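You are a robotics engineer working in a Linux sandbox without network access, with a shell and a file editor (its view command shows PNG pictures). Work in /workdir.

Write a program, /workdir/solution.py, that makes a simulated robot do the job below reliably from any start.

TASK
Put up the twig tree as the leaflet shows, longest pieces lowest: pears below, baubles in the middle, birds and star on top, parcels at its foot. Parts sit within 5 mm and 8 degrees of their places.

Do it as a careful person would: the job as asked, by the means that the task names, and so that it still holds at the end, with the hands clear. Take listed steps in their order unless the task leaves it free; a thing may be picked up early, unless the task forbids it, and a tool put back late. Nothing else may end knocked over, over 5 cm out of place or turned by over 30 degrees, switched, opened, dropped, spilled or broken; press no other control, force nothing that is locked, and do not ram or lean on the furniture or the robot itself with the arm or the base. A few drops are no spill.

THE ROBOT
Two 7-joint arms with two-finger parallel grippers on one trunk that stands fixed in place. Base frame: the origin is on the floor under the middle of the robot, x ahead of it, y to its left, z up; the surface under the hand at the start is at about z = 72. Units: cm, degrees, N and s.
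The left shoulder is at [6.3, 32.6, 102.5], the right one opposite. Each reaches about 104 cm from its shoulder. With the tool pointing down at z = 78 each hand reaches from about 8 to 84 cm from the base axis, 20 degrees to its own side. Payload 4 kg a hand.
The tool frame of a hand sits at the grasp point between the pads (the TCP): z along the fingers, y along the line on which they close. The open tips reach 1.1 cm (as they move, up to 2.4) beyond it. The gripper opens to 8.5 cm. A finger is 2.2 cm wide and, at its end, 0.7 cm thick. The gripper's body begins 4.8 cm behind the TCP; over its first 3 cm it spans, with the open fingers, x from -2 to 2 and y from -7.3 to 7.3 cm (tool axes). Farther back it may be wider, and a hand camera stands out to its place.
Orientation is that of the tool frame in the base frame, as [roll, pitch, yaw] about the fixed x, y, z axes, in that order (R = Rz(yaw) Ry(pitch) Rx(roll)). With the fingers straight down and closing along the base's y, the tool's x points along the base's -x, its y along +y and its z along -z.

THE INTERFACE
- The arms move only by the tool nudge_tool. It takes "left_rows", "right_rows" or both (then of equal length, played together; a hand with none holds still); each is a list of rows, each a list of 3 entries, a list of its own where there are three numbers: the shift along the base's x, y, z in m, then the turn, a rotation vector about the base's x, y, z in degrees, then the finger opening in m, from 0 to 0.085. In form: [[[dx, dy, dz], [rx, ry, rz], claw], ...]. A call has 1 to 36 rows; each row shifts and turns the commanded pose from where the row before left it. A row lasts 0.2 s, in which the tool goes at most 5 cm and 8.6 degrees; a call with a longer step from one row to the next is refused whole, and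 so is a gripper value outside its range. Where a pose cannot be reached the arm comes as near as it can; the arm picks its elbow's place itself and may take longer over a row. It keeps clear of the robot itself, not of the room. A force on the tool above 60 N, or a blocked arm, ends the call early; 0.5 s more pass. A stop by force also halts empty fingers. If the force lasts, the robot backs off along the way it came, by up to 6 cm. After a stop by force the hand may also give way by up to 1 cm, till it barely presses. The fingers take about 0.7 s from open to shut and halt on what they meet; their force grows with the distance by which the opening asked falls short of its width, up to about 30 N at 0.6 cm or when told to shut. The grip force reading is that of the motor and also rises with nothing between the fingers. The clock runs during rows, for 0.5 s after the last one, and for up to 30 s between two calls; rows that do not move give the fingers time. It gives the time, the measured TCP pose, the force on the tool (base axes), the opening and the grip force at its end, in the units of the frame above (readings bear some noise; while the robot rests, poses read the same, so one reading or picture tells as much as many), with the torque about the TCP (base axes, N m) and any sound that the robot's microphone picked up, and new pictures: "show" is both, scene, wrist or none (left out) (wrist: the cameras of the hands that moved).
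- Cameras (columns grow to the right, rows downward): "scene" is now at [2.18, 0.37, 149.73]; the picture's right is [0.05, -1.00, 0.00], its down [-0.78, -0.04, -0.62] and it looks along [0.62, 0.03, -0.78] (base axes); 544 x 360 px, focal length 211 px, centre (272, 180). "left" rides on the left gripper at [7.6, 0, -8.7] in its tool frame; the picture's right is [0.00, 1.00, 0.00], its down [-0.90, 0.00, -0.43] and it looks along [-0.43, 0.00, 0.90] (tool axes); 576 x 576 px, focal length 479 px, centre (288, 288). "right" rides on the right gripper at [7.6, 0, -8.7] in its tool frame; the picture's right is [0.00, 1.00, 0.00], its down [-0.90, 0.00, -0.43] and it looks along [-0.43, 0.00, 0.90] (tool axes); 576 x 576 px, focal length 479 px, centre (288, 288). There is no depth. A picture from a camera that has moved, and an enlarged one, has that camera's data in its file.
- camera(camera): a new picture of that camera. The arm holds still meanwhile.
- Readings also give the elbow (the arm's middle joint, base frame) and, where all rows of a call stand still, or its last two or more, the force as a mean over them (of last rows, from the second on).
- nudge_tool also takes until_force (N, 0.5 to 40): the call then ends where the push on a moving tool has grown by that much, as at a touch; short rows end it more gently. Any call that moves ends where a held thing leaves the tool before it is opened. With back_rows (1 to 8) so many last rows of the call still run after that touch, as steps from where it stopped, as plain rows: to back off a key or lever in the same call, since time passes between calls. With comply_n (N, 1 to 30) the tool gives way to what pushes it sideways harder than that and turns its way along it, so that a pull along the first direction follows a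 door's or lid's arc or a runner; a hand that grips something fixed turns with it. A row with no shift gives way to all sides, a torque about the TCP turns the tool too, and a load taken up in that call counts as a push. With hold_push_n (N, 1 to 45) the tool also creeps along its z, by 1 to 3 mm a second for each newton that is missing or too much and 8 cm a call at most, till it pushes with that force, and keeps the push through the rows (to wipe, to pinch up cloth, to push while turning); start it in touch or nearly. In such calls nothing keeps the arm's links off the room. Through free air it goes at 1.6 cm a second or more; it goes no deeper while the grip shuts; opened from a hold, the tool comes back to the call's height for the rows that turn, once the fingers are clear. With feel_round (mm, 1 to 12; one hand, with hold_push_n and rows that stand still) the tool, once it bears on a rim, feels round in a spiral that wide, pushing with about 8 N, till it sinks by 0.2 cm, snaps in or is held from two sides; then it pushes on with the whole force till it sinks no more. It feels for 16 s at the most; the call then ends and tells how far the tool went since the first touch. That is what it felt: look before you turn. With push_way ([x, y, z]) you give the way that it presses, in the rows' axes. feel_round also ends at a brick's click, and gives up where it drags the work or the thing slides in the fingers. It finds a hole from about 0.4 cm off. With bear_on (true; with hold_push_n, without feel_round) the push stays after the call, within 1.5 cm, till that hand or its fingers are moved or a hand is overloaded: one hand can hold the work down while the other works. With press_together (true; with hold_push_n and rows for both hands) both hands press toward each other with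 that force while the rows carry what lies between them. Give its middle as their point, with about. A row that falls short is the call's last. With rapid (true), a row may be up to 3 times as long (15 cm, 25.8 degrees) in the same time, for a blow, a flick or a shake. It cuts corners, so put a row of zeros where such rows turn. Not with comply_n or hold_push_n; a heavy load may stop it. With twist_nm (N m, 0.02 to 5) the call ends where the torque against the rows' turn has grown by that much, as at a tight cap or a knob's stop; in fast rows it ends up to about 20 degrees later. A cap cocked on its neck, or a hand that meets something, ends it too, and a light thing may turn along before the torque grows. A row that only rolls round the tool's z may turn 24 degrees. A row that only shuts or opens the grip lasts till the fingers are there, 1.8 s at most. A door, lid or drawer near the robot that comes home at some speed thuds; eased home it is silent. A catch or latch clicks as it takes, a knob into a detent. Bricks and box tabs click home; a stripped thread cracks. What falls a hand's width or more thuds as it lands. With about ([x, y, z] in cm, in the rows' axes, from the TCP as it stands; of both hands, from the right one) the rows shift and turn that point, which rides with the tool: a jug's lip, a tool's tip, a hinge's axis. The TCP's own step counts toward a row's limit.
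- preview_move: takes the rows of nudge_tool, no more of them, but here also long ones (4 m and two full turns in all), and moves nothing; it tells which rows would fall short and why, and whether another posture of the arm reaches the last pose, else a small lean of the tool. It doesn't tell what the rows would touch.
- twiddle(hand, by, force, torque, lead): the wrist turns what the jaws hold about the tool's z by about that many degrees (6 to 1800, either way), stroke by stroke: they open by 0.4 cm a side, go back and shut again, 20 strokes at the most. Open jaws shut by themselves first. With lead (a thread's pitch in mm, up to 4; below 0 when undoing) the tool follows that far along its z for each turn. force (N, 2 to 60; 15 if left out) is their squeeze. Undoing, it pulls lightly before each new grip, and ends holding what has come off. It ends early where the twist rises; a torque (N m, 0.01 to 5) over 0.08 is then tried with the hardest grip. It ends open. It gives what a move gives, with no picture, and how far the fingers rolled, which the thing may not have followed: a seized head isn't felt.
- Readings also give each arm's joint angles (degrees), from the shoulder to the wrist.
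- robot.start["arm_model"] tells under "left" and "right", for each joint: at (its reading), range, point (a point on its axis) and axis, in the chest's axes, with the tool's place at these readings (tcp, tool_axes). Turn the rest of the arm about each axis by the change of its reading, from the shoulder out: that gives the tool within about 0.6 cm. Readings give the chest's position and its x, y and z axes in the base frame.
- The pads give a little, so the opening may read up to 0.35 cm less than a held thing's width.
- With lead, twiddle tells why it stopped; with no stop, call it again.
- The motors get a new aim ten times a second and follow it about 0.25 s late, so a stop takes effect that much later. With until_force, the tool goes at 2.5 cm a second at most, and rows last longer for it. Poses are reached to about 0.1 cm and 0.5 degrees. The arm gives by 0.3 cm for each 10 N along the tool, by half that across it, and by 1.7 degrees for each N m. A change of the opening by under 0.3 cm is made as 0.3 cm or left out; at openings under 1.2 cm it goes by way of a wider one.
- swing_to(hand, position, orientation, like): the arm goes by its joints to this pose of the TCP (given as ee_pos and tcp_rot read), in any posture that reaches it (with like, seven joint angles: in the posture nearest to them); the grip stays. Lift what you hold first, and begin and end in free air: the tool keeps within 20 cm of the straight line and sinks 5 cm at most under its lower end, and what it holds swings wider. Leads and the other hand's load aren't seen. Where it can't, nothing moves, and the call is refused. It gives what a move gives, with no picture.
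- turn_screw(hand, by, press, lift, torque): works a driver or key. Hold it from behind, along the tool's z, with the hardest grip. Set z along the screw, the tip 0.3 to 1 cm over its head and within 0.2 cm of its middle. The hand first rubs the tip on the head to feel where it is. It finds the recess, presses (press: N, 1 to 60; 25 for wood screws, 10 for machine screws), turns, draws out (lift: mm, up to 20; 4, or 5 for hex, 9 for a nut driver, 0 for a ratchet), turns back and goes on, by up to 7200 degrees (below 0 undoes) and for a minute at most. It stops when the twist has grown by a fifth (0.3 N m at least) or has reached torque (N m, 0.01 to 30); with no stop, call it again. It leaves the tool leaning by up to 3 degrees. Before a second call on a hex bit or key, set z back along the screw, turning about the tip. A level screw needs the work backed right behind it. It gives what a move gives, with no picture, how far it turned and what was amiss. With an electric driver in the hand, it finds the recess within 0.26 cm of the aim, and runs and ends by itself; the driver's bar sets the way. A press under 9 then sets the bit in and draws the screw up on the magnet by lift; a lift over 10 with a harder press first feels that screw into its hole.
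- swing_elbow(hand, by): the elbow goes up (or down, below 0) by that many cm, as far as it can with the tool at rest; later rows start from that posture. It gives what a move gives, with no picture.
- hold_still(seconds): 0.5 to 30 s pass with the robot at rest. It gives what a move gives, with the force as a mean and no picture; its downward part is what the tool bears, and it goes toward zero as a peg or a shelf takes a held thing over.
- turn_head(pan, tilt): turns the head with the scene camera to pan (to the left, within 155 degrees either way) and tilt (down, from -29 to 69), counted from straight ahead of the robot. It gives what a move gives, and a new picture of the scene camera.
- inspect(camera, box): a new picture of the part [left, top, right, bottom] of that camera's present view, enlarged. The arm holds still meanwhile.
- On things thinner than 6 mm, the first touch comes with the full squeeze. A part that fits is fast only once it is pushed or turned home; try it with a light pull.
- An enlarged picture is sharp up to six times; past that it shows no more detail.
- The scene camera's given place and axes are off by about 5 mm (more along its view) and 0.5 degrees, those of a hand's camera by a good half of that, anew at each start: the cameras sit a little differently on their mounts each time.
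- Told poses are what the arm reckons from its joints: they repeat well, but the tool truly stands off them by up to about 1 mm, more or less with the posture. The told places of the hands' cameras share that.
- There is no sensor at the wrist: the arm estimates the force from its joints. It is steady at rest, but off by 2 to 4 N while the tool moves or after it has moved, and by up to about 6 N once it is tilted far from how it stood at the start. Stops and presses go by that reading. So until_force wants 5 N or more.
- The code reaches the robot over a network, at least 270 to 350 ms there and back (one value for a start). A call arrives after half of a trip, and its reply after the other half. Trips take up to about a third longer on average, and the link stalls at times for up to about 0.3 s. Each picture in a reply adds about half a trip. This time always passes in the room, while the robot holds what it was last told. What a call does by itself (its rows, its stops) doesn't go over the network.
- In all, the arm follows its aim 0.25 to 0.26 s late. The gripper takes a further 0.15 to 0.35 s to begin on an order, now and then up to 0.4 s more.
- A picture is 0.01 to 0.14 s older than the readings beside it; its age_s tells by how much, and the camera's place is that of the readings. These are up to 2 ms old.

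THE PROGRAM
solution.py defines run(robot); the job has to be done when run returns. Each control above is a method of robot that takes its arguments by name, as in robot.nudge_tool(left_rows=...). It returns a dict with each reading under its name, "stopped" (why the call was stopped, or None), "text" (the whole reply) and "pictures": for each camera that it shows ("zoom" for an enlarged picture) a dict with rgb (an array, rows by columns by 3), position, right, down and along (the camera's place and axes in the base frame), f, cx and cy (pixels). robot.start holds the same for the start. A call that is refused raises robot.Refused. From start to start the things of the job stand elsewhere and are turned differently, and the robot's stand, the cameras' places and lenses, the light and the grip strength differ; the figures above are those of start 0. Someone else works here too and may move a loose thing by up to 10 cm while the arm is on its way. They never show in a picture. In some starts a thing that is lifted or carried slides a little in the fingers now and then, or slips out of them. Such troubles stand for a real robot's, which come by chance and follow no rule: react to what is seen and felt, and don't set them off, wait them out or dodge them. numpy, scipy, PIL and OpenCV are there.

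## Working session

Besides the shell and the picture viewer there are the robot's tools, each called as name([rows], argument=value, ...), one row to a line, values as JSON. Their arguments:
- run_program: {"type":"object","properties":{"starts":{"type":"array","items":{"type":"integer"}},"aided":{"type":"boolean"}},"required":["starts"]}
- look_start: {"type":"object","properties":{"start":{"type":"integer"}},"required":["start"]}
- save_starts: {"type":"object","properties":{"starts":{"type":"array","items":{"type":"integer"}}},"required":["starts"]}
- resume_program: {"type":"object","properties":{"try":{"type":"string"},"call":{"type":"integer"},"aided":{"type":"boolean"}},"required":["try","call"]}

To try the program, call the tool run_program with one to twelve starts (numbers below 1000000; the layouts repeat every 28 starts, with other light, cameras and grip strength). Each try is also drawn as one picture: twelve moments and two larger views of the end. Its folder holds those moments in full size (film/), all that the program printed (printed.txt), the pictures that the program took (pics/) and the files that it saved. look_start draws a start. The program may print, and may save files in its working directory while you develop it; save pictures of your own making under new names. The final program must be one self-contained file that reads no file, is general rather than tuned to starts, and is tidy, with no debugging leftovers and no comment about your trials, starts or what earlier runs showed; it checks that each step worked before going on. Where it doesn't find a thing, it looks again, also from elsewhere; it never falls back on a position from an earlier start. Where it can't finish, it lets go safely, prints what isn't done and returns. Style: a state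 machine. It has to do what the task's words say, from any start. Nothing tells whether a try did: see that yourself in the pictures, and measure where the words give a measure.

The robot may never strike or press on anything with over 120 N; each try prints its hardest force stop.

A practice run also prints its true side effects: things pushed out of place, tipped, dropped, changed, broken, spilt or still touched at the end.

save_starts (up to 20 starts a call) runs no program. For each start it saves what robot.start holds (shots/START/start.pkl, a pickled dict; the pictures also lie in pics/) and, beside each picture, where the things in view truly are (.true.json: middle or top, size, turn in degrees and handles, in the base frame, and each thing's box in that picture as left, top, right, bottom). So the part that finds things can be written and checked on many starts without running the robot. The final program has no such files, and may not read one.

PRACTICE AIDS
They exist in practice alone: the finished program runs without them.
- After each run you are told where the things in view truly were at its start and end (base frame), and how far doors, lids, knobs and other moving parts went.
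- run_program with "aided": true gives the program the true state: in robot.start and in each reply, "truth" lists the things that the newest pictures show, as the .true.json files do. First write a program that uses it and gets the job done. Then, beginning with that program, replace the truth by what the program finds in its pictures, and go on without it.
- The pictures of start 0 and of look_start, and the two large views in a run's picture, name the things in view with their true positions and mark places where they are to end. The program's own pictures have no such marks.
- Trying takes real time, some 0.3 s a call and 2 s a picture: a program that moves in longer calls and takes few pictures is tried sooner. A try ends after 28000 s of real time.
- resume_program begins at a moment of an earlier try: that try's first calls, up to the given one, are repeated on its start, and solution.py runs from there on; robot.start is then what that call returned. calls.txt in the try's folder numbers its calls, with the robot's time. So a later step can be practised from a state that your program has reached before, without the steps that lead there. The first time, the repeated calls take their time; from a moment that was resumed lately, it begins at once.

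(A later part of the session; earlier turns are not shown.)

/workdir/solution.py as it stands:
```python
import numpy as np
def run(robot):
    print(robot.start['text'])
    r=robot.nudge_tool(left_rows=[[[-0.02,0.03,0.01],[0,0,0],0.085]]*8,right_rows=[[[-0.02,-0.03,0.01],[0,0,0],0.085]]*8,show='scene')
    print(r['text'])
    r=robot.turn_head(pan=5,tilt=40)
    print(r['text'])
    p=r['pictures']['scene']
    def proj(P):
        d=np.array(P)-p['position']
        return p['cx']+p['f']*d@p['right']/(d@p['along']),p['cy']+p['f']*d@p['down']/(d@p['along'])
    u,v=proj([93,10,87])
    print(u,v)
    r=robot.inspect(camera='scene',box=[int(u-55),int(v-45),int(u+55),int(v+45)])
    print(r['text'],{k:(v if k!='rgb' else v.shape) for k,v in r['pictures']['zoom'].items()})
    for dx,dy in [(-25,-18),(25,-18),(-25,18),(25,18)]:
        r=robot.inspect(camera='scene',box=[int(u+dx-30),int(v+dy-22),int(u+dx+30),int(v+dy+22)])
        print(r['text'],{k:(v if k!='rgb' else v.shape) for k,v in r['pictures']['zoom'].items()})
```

View /workdir/view/m0.png

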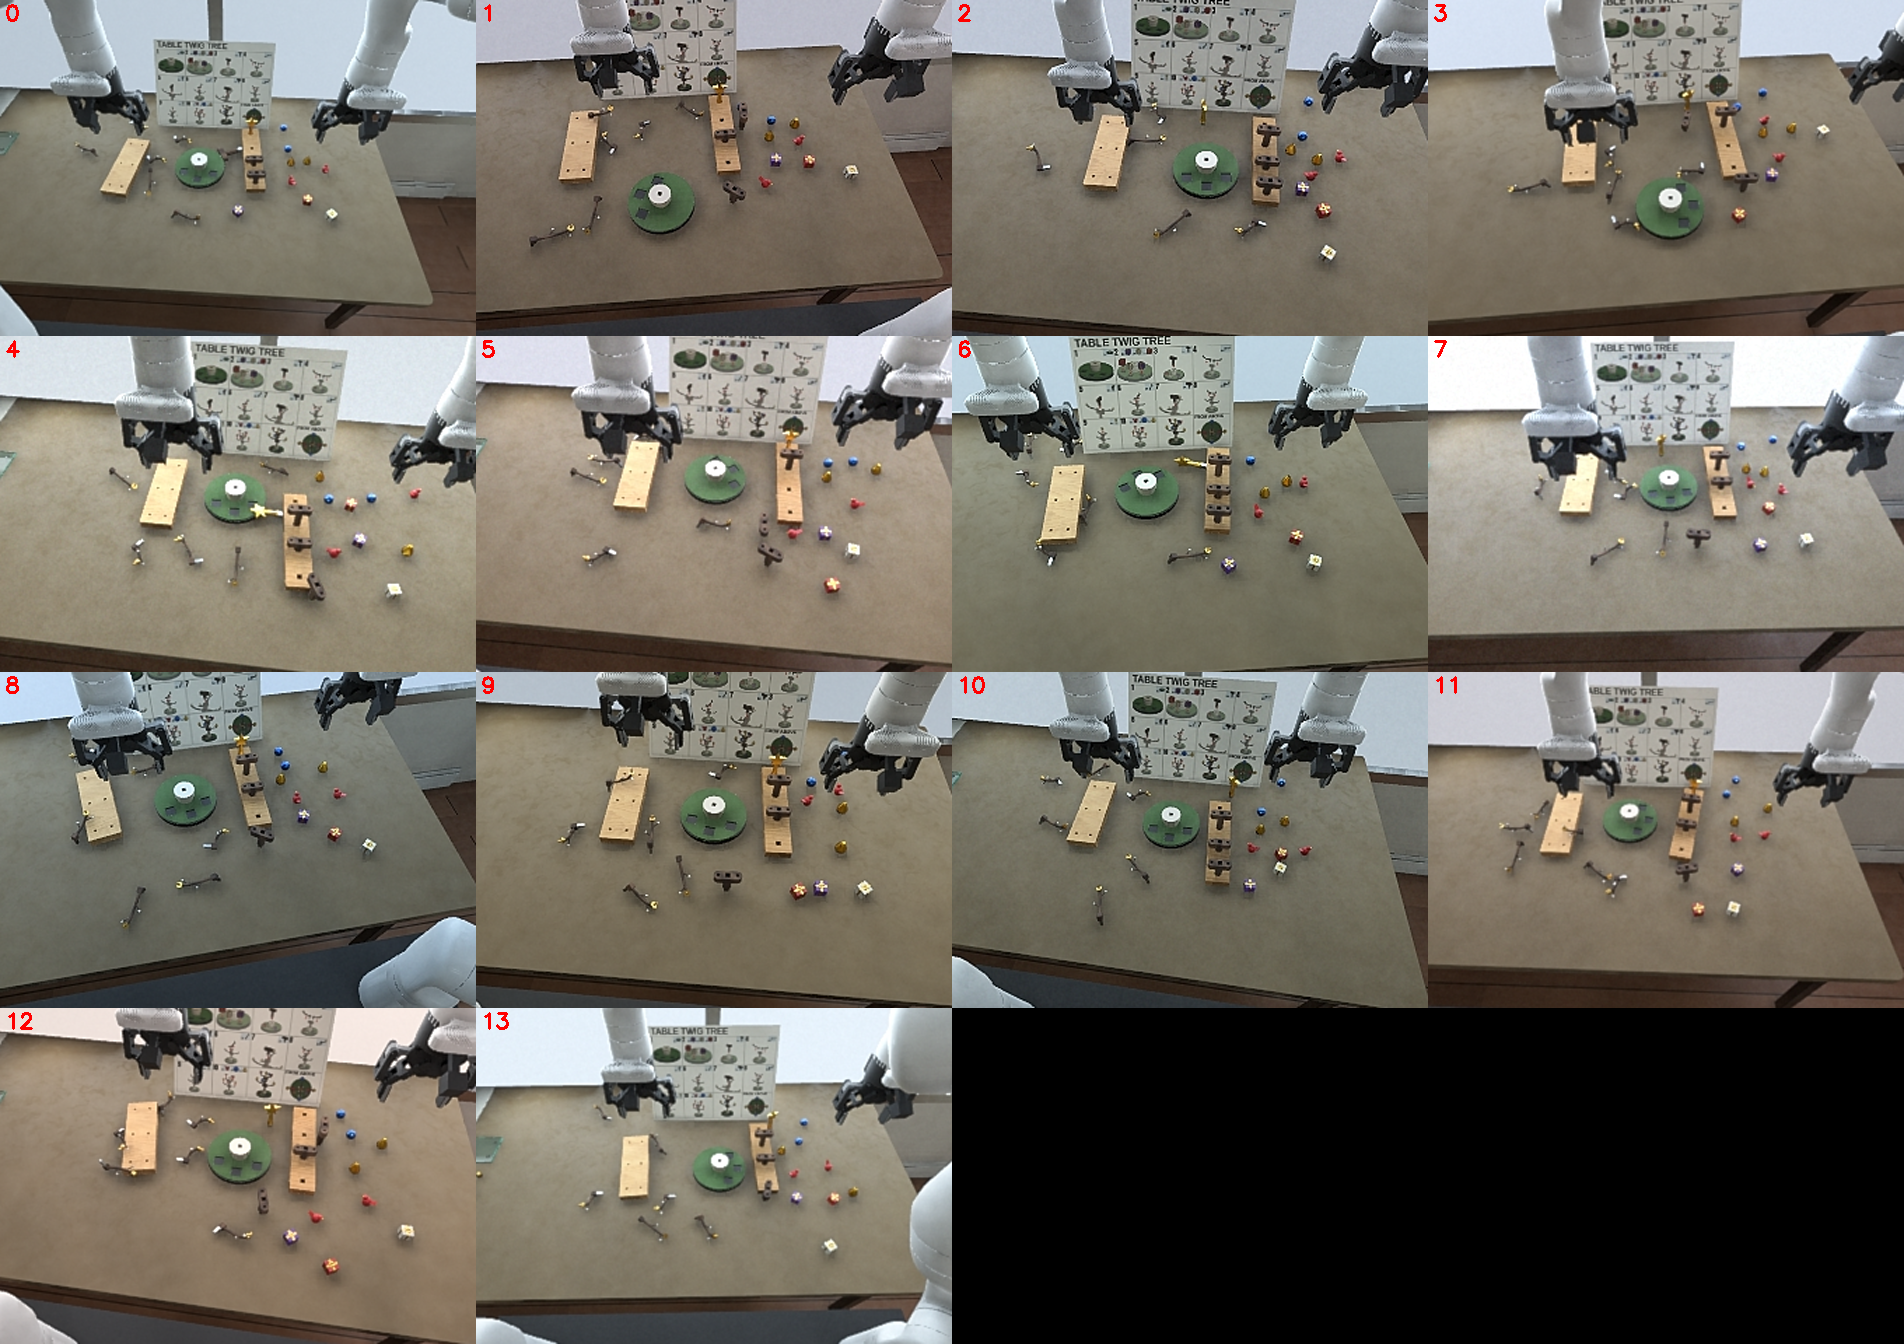

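```bash
cd /workdir; ls -R runs/004_start0; cat runs/004_start0/calls.txt; cat runs/004_start0/printed.txt | head -40
```

```text
runs/004_start0:
calls.txt
film
film.png
pics
printed.txt
solution.py

runs/004_start0/film:
00_0s.png
01_0s.png
02_2s.png
03_2s.png
04_2s.png
05_2s.png
06_4s.png
07_4s.png
08_4s.png
09_4s.png
10_7s.png
11_7s.png

runs/004_start0/pics:
000_left.json
000_left.png
000_right.json
000_right.png
000_scene.json
000_scene.png
001_scene.json
001_scene.png
002_scene.json
002_scene.png
003_zoom.json
003_zoom.png
004_zoom.json
004_zoom.png
005_zoom.json
005_zoom.png
006_zoom.json
006_zoom.png
007_zoom.json
007_zoom.png
1 2.5 s nudge_tool
2 4.1 s turn_head
3 4.5 s inspect
4 5.0 s inspect
5 5.5 s inspect
6 6.0 s inspect
7 6.4 s inspect
clock: 0.0
left_ee_pos: [47.7, 26.15, 105.92]
left_tcp_rot: [180.0, 0.1, -179.9]
left_wrist_force: [0.0, 0.0, 0.0]
left_torque: [0.0, 0.0, 0.0]
left_width: 8.53
left_grasp_force: 0.0
left_joint angles: [139.7, -45.2, 82.9, 87.1, 45.3, 97.0, 127.2]
left_elbow: [29.12, 51.2, 132.6]
right_ee_pos: [49.73, -21.98, 103.87]
right_tcp_rot: [179.9, 0.1, 180.0]
right_wrist_force: [0.0, 0.0, 0.0]
right_torque: [0.0, 0.0, 0.0]
right_width: 8.53
right_grasp_force: 0.1
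right_joint angles: [-22.8, 32.4, -62.7, 81.7, 28.7, 82.9, 140.4]
right_elbow: [26.0, -42.4, 138.29]
chest position: [-0.0, 0.02, 102.5]
chest axes: [[1.0, 0.0004, 0.0], [-0.0004, 1.0, 0.0], [0.0, 0.0, 1.0]]
head pan, tilt: [2.7, 51.4]
clock: 2.5
left_ee_pos: [31.69, 50.14, 113.94]
left_tcp_rot: [-179.9, 0.1, -179.9]
left_wrist_force: [0.5, -2.5, 1.4]
left_torque: [0.5, 0.06, 0.0]
left_width: 8.53
left_grasp_force: 0.0
left_joint angles: [88.4, -46.2, 54.8, 91.5, 40.0, 113.3, 154.4]
left_elbow: [5.99, 62.99, 132.0]
right_ee_pos: [33.7, -45.95, 111.89]
right_tcp_rot: [179.9, 0.1, 180.0]
right_wrist_force: [-1.2, 0.8, -1.7]
right_torque: [-0.06, -0.05, 0.03]
right_width: 8.53
right_grasp_force: 0.0
right_joint angles: [-91.9, 32.5, -109.1, 92.8, 30.7, 97.6, 164.2]
right_elbow: [3.9, -55.1, 138.28]
left joints allow a turn about the tool's z of: [20.0, -360.0]
right joints allow a turn about the tool's z of: [360.0, -40.0]
chest position: [-0.0, 0.02, 102.5]
```

View /workdir/runs/004_start0/film.png

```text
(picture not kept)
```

```bash
cd /workdir; python3 -c "
import cv2,numpy as np
I=[cv2.imread(f'runs/004_start0/pics/00{i}_zoom.png') for i in (4,5,6,7)]
M=np.vstack([np.hstack(I[:2]),np.hstack(I[2:])])
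cv2.imwrite('view/a.png',cv2.resize(M,None,fx=1.5,fy=1.5,interpolation=cv2.INTER_CUBIC))"
```

```text
(no output)
```

View /workdir/view/a.png

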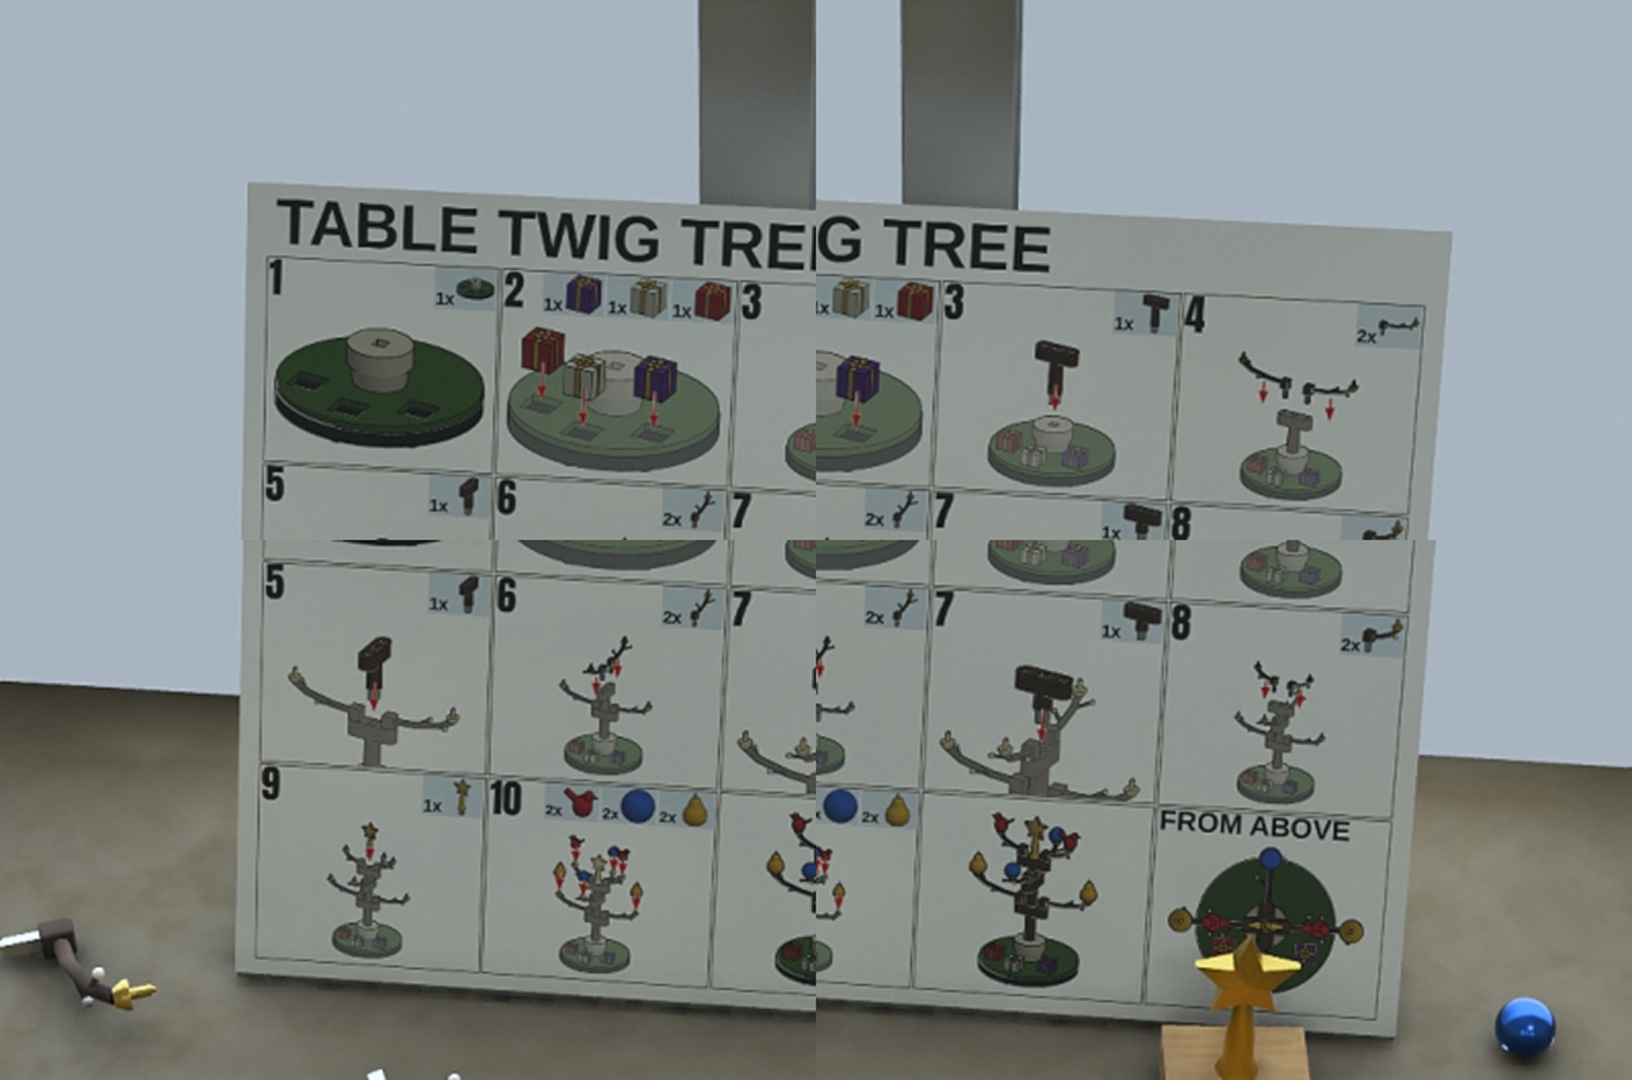

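```bash
cd /workdir; mkdir -p exp; cat > exp/lib0.py <<'E'
import numpy as np, cv2, pickle, time
from scipy.spatial.transform import Rotation as Rot
def rpy2R(r): return Rot.from_euler('xyz',r,degrees=True).as_matrix()
def R2rpy(R): return Rot.from_matrix(R).as_euler('xyz',degrees=True)
def rv(v): return Rot.from_rotvec(np.array(v,float),degrees=True).as_matrix()
def unit(v): v=np.array(v,float); return v/np.linalg.norm(v)
DOWN=np.diag([-1.,1,-1])
CAMP=np.array([7.6,0,-8.7]); CAMR=np.array([[0,1,0],[-0.902,0,-0.432],[-0.432,0,0.902]]).T
class Arm:
    def __init__(s,m,chest):
        s.q0=np.radians(m['at']); s.P=np.array(m['point'])+chest; s.A=np.array([unit(a) for a in m['axis']])
        s.t0=np.array(m['tcp'])+chest; s.R0=Rot.from_matrix(np.array(m['tool_axes']).T).as_matrix(); s.lim=np.radians(m['range'])
    def fk(s,q):
        R=np.eye(3); t=np.zeros(3); P=[];A=[]
        for i in range(7):
            P.append(R@s.P[i]+t); A.append(R@s.A[i])
            Ri=cv2.Rodrigues(s.A[i]*(q[i]-s.q0[i]))[0]
            t=R@(s.P[i]-Ri@s.P[i])+t; R=R@Ri
        return R@s.t0+t,R@s.R0,np.array(P),np.array(A)
class Bot:
    def __init__(s,robot):
        s.r=robot; s.st=dict(robot.start); s.open={'left':0.085,'right':0.085}
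        s.cmd={h:s.pose(h) for h in('left','right')}; s.log=[]
    def pose(s,h): return np.array(s.st[h+'_ee_pos'],float),rpy2R(s.st[h+'_tcp_rot'])
    def upd(s,r):
        s.st.update(r); return r
    def go(s,h,p,R=None,step=4.0,ang=8.0,**kw):
        p0,R0=s.cmd[h]; R=R0 if R is None else R; p=np.array(p,float)
        w=Rot.from_matrix(R@R0.T).as_rotvec(degrees=True)
        n=int(max(1,np.ceil(np.linalg.norm(p-p0)/step),np.ceil(np.linalg.norm(w)/ang)))
        rows=[[list((p-p0)/n/100),list(w/n),s.open[h]]]*n
        for i in range(0,n,36): r=s.upd(s.r.nudge_tool(**{h+'_rows':rows[i:i+36]},**kw))
        s.cmd[h]=(p,R); pp,RR=s.pose(h)
        e=np.linalg.norm(pp-p); a=np.degrees(Rot.from_matrix(RR@R.T).magnitude())
        if e>0.3 or a>1 or r['stopped']:
            print('short',h,p,e,a,r['stopped']); s.cmd[h]=(pp,RR)
        return r
    def swing(s,h,p,R,like=None):
        kw={} if like is None else {'like':list(like)}
        r=s.upd(s.r.swing_to(hand=h,position=[float(x) for x in p],orientation=[float(x) for x in R2rpy(R)],**kw)); s.cmd[h]=s.pose(h); return r
    def grip(s,h,w,n=1):
        s.open[h]=w
        return s.upd(s.r.nudge_tool(**{h+'_rows':[[[0,0,0],[0,0,0],w]]*n}))
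    def snap(s,h,tag=''):
        r=s.r.camera(camera=h); p=r['pictures'][h]; s.log.append((tag,h,p,s.pose(h) if h!='scene' else None,r.get('truth'))); return p
    def campose(s,h):
        p,R=s.pose(h); return p+R@CAMP,R@CAMR
    def zoom(s,h,P,rad,tag=''):
        c,Rc=s.campose(h); d=Rc.T@(np.array(P)-c); f=s.r.start['pictures'][h]['f']
        u,v=288+f*d[0]/d[2],288+f*d[1]/d[2]; k=max(48,f*rad/d[2])
        u=np.clip(u,k,576-k); v=np.clip(v,k,576-k)
        r=s.r.inspect(camera=h,box=[int(u-k),int(v-k),int(u-k)+int(2*k),int(v-k)+int(2*k)]); p=r['pictures']['zoom']; s.log.append((tag,h,p,s.pose(h),r.get('truth'))); return p
    def save(s,n='log.pkl'): pickle.dump(s.log,open(n,'wb'))
def view_pose(P,dist,az,el,off=12):
    """tool pose whose camera sees P from azimuth az, elevation el; target 'off' degrees above the picture's middle"""
    az,el=np.radians([az,el]); b=np.array([np.cos(az)*np.cos(el),np.sin(az)*np.cos(el),np.sin(el)])
    al=-b; right=np.array([np.sin(az),-np.cos(az),0]); down=np.cross(al,right)
    Rc=np.array([right,down,al]).T@rv([-off,0,0])
    R=Rc@CAMR.T; R=Rot.from_matrix(R).as_matrix()
    return np.array(P)+b*dist-R@CAMP,R
E
cat > exp/e1.py <<'E'
def run(robot):
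    b=Bot(robot); t0=time.time()
    L={'long':([57.8,28,73.1],5.5),'short':([67.4,27.8,73.1],4),'med43':([46.1,14.8,72.9],5),'base':([64.8,12.7,74],9)}
    Rr={'ltrunk':([72.3,2.7,73],5.5),'mtrunk':([58.8,-5.7,76],4.5),'strunk':([66.1,-5.1,75.5],4.5),'pear':([68.6,-17.8,73.9],2.5),'bird':([60.5,-17.3,73.4],2.5),'bauble':([74.8,-17.3,73.2],2.5),'parcel':([53.6,-21.6,73.2],2.5),'star':([80.5,-4.5,78],6)}
    b.go('right',[40,-40,104])
    for h,T in(('left',L),('right',Rr)):
        for name,(P,rad) in T.items():
            for az,el in[(180,90),(180,55),(130 if h=='right' else 230,55),(230 if h=='right' else 130,55)]:
                p,R=view_pose(P,27,az,el,off=0 if el<80 else 15)
                try:
                    b.swing(h,p,R)
                except robot.Refused as e:
                    print(name,az,el,'refused',e); continue
                b.zoom(h,P,rad,f'{name}_{az}_{el}')
                print(name,az,el,b.st['clock'],round(time.time()-t0,1),b.st[h+'_joint angles'],b.st['stopped'])
        b.swing(h,[35,45 if h=='left' else -45,105],DOWN)
    b.save()
E
python3 - <<'E'
exec(open('/workdir/exp/lib0.py').read())
for az,el,off in [(180,90,15),(180,55,0),(130,55,0)]:
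    p,R=view_pose([60,0,73],27,az,el,off); print(p.round(1),R.round(2).T)
E
cat exp/lib0.py exp/e1.py > solution.py
```

```text
[65.9 -0.  90.1] [[-0.98  0.    0.18]
 [ 0.    1.    0.  ]
 [-0.18  0.   -0.98]]
[53.4  0.  87.8] [[-0.99  0.   -0.16]
 [ 0.    1.    0.  ]
 [ 0.16 -0.   -0.99]]
[55.8  5.  87.8] [[-0.63  0.76 -0.16]
 [ 0.77  0.64 -0.  ]
 [ 0.11 -0.13 -0.99]]
```

run_program(starts=[0], aided=true)

```text
start 0: the program ran to its end; ended at 365 s after 90 calls; force stops 0; side effects: none; picture: runs/005_start0/film.png
truly, at the start (base frame, cm): tree base middle [64.8, 12.7, 74.6], turned -92.0 degrees; tiny parcel middle [53.6, -21.6, 73.2], turned 170.0 degrees; tiny parcel middle [48.6, -27.9, 73.2], turned -141.0 degrees; tiny parcel middle [48.5, -0.5, 73.2], turned -41.0 degrees; long trunk piece middle [72.3, 2.7, 73.0], turned 25.0 degrees; long branch middle [57.8, 28.0, 73.1], turned -173.0 degrees; tree pear middle [68.6, -17.8, 73.9], turned 125.0 degrees; long branch middle [70.7, 53.4, 73.1], turned 63.0 degrees; tree pear middle [69.5, -23.4, 73.9], turned -37.0 degrees; medium trunk piece middle [58.8, -5.7, 75.9], turned -86.0 degrees; medium branch middle [46.1, 14.8, 72.9], turned -110.0 degrees; tree bauble middle [85.5, -16.5, 73.2], turned -118.0 degrees; medium branch middle [83.6, 37.6, 73.3], turned -156.0 degrees; tree bauble middle [74.8, -17.3, 73.2], turned 82.0 degrees; short trunk piece middle [66.1, -5.1, 75.2], turned -86.0 degrees; short branch middle [67.4, 27.8, 73.1], turned -58.0 degrees
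truly, at the end (base frame, cm): tree base middle [64.8, 12.7, 74.6], turned -92.0 degrees; tiny parcel middle [53.6, -21.6, 73.2], turned 170.0 degrees; tiny parcel middle [48.6, -27.9, 73.2], turned -141.0 degrees; tiny parcel middle [48.5, -0.5, 73.2], turned -41.0 degrees; long trunk piece middle [72.3, 2.7, 73.0], turned 25.0 degrees; long branch middle [57.8, 28.0, 73.1], turned -173.0 degrees; long branch middle [70.7, 53.4, 73.1], turned 63.0 degrees; tree pear middle [69.5, -23.4, 73.9], turned -37.0 degrees; medium trunk piece middle [58.8, -5.7, 75.9], turned -86.0 degrees; medium branch middle [46.1, 14.8, 72.9], turned -110.0 degrees; tree bauble middle [85.5, -16.5, 73.2], turned -118.0 degrees; medium branch middle [83.6, 37.6, 73.3], turned -156.0 degrees; short trunk piece middle [66.1, -5.1, 75.2], turned -86.0 degrees; short branch middle [67.4, 27.8, 73.1], turned -58.0 degrees; tree bird middle [60.5, -17.3, 73.4], turned 26.0 degrees; short branch middle [77.2, 20.3, 73.1], turned -65.0 degrees
180 55 92.5 48.9 [56.8, 48.7, 62.4, 87.6, 133.2, -62.3, 13.2] None
base 230 55 97.1 51.2 [58.8, 61.1, 72.1, 69.0, 130.2, -79.0, -46.5] None
base 130 55 104.3 55.1 [37.5, 43.1, 44.4, 84.9, 138.6, -61.0, 67.1] None
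ltrunk 180 90 refused it found no way there; nothing moved
ltrunk 180 55 114.5 61.2 [22.9, 59.0, -29.7, 47.7, 32.5, 71.8, 133.1] None
ltrunk 130 55 refused it found no way there; nothing moved
ltrunk 230 55 129.8 70.0 [38.6, 57.7, 38.7, 52.1, -38.9, 71.9, -136.6] None
mtrunk 180 90 145.8 78.4 [21.4, 68.5, -16.8, 12.4, 11.4, 109.3, 153.7] None
mtrunk 180 55 150.6 81.6 [23.1, 33.8, -16.3, 88.8, 18.4, 52.1, 133.3] None
mtrunk 130 55 154.1 84.1 [44.3, 43.3, 11.4, 69.1, 1.9, 67.4, 93.2] None
mtrunk 230 55 166.3 90.1 [51.8, 38.6, 49.5, 91.7, -40.6, 59.5, -120.3] None
strunk 180 90 refused it found no way there; nothing moved
strunk 180 55 181.1 96.8 [19.7, 42.4, -18.9, 74.2, 20.7, 58.4, 137.1] None
strunk 130 55 184.4 98.8 [41.5, 53.4, 18.2, 50.3, -5.6, 76.4, 100.5] None
strunk 230 55 197.3 105.1 [40.2, 44.8, 39.6, 75.5, -36.9, 64.0, -125.7] None
pear 180 90 refused it found no way there; nothing moved
pear 180 55 201.5 107.6 [54.2, 69.7, 94.3, 84.0, -75.1, 88.1, -148.3] None
pear 130 55 216.3 114.6 [37.0, 49.5, 29.5, 64.8, -14.4, 66.9, 117.7] None
pear 230 55 229.3 120.7 [27.1, 45.2, 39.3, 78.0, -39.0, 63.4, -110.6] None
bird 180 90 244.2 127.8 [4.0, 64.7, -41.4, 32.8, 32.3, 99.2, 154.6] None
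bird 180 55 248.5 130.5 [-3.7, 36.0, -36.5, 97.9, 33.9, 47.9, 132.0] None
bird 130 55 251.8 132.6 [26.3, 38.8, -1.8, 82.9, 12.2, 56.9, 95.6] None
bird 230 55 263.4 137.9 [37.6, 38.7, 47.1, 96.3, -42.5, 56.5, -104.3] None
bauble 180 90 refused it found no way there; nothing moved
bauble 180 55 267.8 140.4 [46.3, 69.8, 87.7, 69.1, -73.9, 86.4, -156.7] None
bauble 130 55 283.0 148.5 [31.6, 58.4, 29.5, 46.2, -16.7, 75.5, 117.7] None
bauble 230 55 296.3 155.2 [20.9, 52.3, 33.6, 61.8, -35.9, 68.3, -117.1] None
parcel 180 90 299.9 158.0 [37.6, 59.5, 68.6, 64.5, -49.9, 96.2, -160.1] None
parcel 180 55 303.7 160.8 [66.9, 42.9, 78.4, 115.6, -54.4, 56.3, -143.1] None
parcel 130 55 317.5 168.9 [33.6, 29.9, 10.4, 100.8, 5.1, 47.2, 101.5] None
parcel 230 55 328.9 175.1 [37.0, 30.8, 48.1, 110.7, -41.1, 49.8, -96.6] None
star 180 90 refused it found no way there; nothing moved
star 180 55 343.0 183.1 [18.3, 66.9, -40.7, 21.2, 42.0, 88.7, 148.1] None
star 130 55 refused it found no way there; nothing moved
star 230 55 359.3 191.9 [20.3, 66.3, 30.3, 17.8, -33.7, 90.6, -141.6] None
```

```bash
cd /workdir; d=$(ls -d runs/*start0 | tail -1); ls $d; cat $d/printed.txt
```

```text
calls.txt
film
film.png
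log.pkl
pics
printed.txt
solution.py
long 180 90 5.2 3.2 [159.8, -68.6, 102.3, 54.5, 59.8, 101.6, 146.7] None
long 180 55 9.1 5.8 [138.3, -55.4, 96.3, 110.6, 67.6, 69.4, 115.0] None
long 230 55 13.1 8.2 [155.8, -50.9, 110.3, 99.2, 60.8, 71.8, 66.7] None
long 130 55 24.7 13.6 [151.4, -32.6, 149.5, 102.1, 12.2, 44.1, -135.3] None
short 180 90 refused it found no way there; nothing moved
short 180 55 39.5 20.5 [145.1, -67.2, 92.4, 91.8, 75.2, 81.6, 123.3] None
short 230 55 43.4 22.9 [160.5, -63.9, 103.6, 78.3, 70.6, 85.7, 75.0] None
short 130 55 55.4 29.3 [159.1, -42.4, 154.2, 81.7, 12.3, 53.5, -134.8] None
med43 180 90 72.8 37.8 [50.7, 52.2, 64.3, 79.2, 135.8, -87.3, 13.8] None
med43 180 55 76.3 40.2 [84.2, 36.5, 76.3, 122.7, 132.2, -47.6, 19.4] None
med43 230 55 80.6 42.6 [86.6, 53.8, 84.0, 107.3, 129.8, -67.5, -37.7] None
med43 130 55 87.7 46.2 [54.0, 24.5, 50.8, 122.1, 140.2, -41.7, 73.2] None
base 180 90 refused it found no way there; nothing moved
base 180 55 92.5 48.9 [56.8, 48.7, 62.4, 87.6, 133.2, -62.3, 13.2] None
base 230 55 97.1 51.2 [58.8, 61.1, 72.1, 69.0, 130.2, -79.0, -46.5] None
base 130 55 104.3 55.1 [37.5, 43.1, 44.4, 84.9, 138.6, -61.0, 67.1] None
ltrunk 180 90 refused it found no way there; nothing moved
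ltrunk 180 55 114.5 61.2 [22.9, 59.0, -29.7, 47.7, 32.5, 71.8, 133.1] None
ltrunk 130 55 refused it found no way there; nothing moved
ltrunk 230 55 129.8 70.0 [38.6, 57.7, 38.7, 52.1, -38.9, 71.9, -136.6] None
mtrunk 180 90 145.8 78.4 [21.4, 68.5, -16.8, 12.4, 11.4, 109.3, 153.7] None
mtrunk 180 55 150.6 81.6 [23.1, 33.8, -16.3, 88.8, 18.4, 52.1, 133.3] None
mtrunk 130 55 154.1 84.1 [44.3, 43.3, 11.4, 69.1, 1.9, 67.4, 93.2] None
mtrunk 230 55 166.3 90.1 [51.8, 38.6, 49.5, 91.7, -40.6, 59.5, -120.3] None
strunk 180 90 refused it found no way there; nothing moved
strunk 180 55 181.1 96.8 [19.7, 42.4, -18.9, 74.2, 20.7, 58.4, 137.1] None
strunk 130 55 184.4 98.8 [41.5, 53.4, 18.2, 50.3, -5.6, 76.4, 100.5] None
strunk 230 55 197.3 105.1 [40.2, 44.8, 39.6, 75.5, -36.9, 64.0, -125.7] None
pear 180 90 refused it found no way there; nothing moved
pear 180 55 201.5 107.6 [54.2, 69.7, 94.3, 84.0, -75.1, 88.1, -148.3] None
pear 130 55 216.3 114.6 [37.0, 49.5, 29.5, 64.8, -14.4, 66.9, 117.7] None
pear 230 55 229.3 120.7 [27.1, 45.2, 39.3, 78.0, -39.0, 63.4, -110.6] None
bird 180 90 244.2 127.8 [4.0, 64.7, -41.4, 32.8, 32.3, 99.2, 154.6] None
bird 180 55 248.5 130.5 [-3.7, 36.0, -36.5, 97.9, 33.9, 47.9, 132.0] None
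bird 130 55 251.8 132.6 [26.3, 38.8, -1.8, 82.9, 12.2, 56.9, 95.6] None
bird 230 55 263.4 137.9 [37.6, 38.7, 47.1, 96.3, -42.5, 56.5, -104.3] None
bauble 180 90 refused it found no way there; nothing moved
bauble 180 55 267.8 140.4 [46.3, 69.8, 87.7, 69.1, -73.9, 86.4, -156.7] None
bauble 130 55 283.0 148.5 [31.6, 58.4, 29.5, 46.2, -16.7, 75.5, 117.7] None
bauble 230 55 296.3 155.2 [20.9, 52.3, 33.6, 61.8, -35.9, 68.3, -117.1] None
parcel 180 90 299.9 158.0 [37.6, 59.5, 68.6, 64.5, -49.9, 96.2, -160.1] None
parcel 180 55 303.7 160.8 [66.9, 42.9, 78.4, 115.6, -54.4, 56.3, -143.1] None
parcel 130 55 317.5 168.9 [33.6, 29.9, 10.4, 100.8, 5.1, 47.2, 101.5] None
parcel 230 55 328.9 175.1 [37.0, 30.8, 48.1, 110.7, -41.1, 49.8, -96.6] None
star 180 90 refused it found no way there; nothing moved
star 180 55 343.0 183.1 [18.3, 66.9, -40.7, 21.2, 42.0, 88.7, 148.1] None
star 130 55 refused it found no way there; nothing moved
star 230 55 359.3 191.9 [20.3, 66.3, 30.3, 17.8, -33.7, 90.6, -141.6] None
```

```bash
cd /workdir; cat > tools/showlog.py <<'E'
import pickle,sys,cv2,numpy as np,re
log=pickle.load(open(sys.argv[1],'rb')); pat=sys.argv[2]; cols=int(sys.argv[3]) if len(sys.argv)>3 else 4; sz=int(sys.argv[4]) if len(sys.argv)>4 else 440
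ims=[]
for i,e in enumerate(log):
    if re.match(pat,e[0]):
        im=e[2]['rgb']; im=cv2.resize(im,(sz,sz),interpolation=cv2.INTER_AREA).copy()
        im=(255*(im/255.)**0.75).astype(np.uint8)
        cv2.putText(im,f'{i} {e[0]}',(5,18),0,0.55,(255,255,0),1); ims.append(im)
while len(ims)%cols: ims.append(np.zeros_like(ims[0]))
cv2.imwrite('view/a.png',np.vstack([np.hstack(ims[i:i+cols]) for i in range(0,len(ims),cols)])[...,::-1])
E
python3 tools/showlog.py runs/005_start0/log.pkl 'long|short|med43|base'
```

```text
(no output)
```

View /workdir/view/a.png

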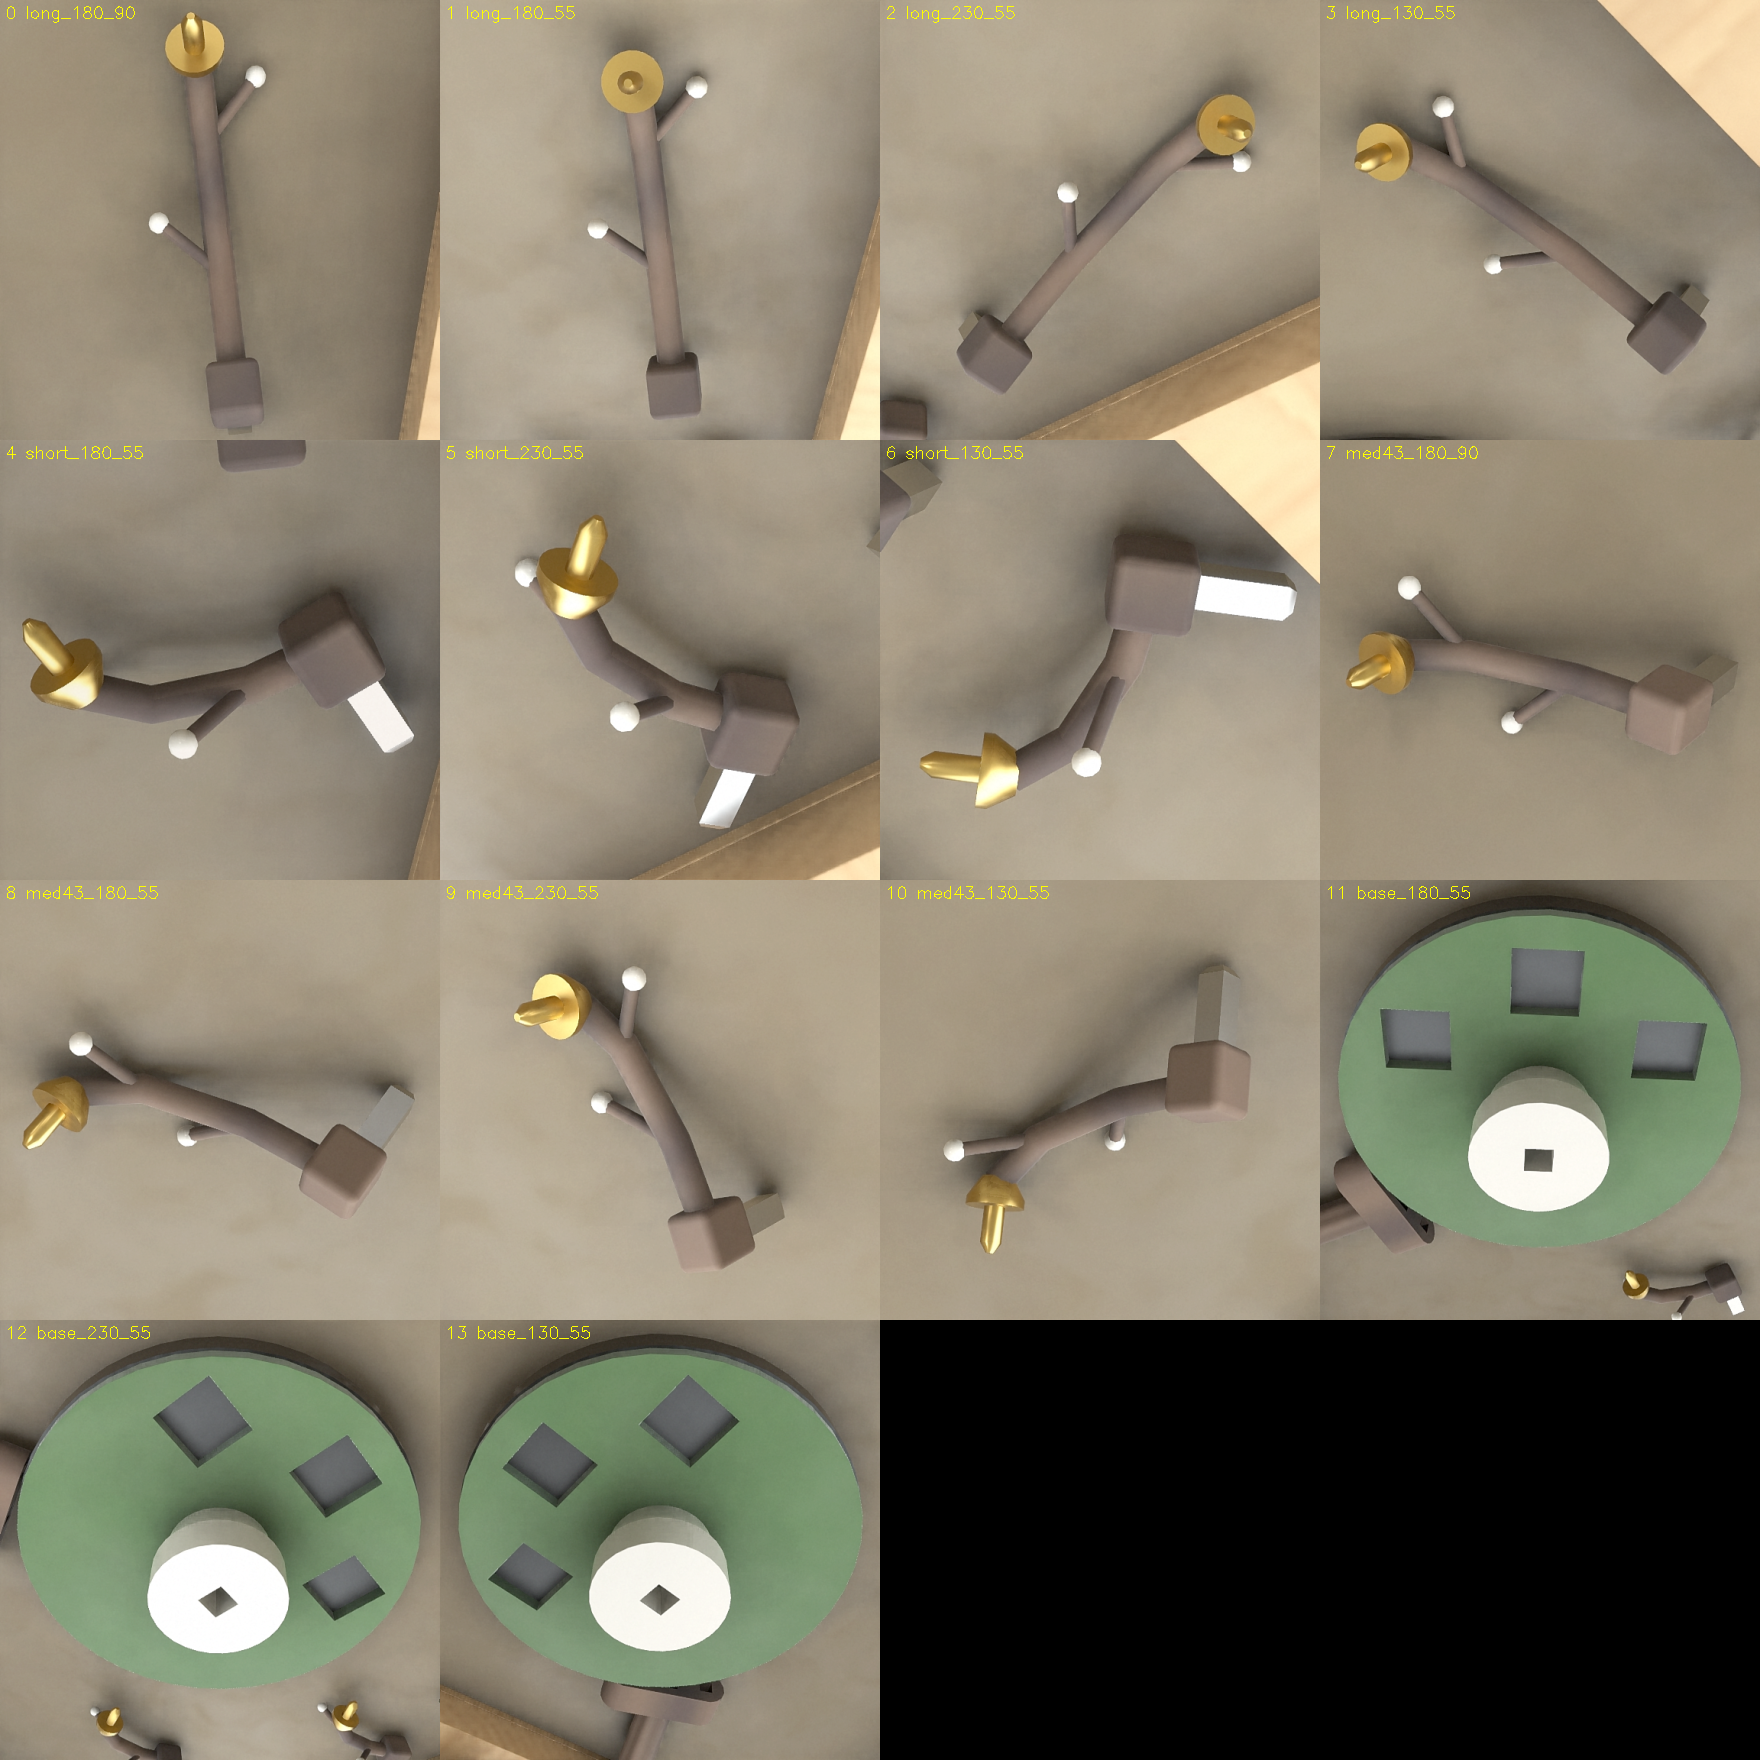

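```bash
cd /workdir; python3 tools/showlog.py runs/005_start0/log.pkl '.trunk|pear|bird|bauble|parcel|star' 5 340
```

```text
(no output)
```

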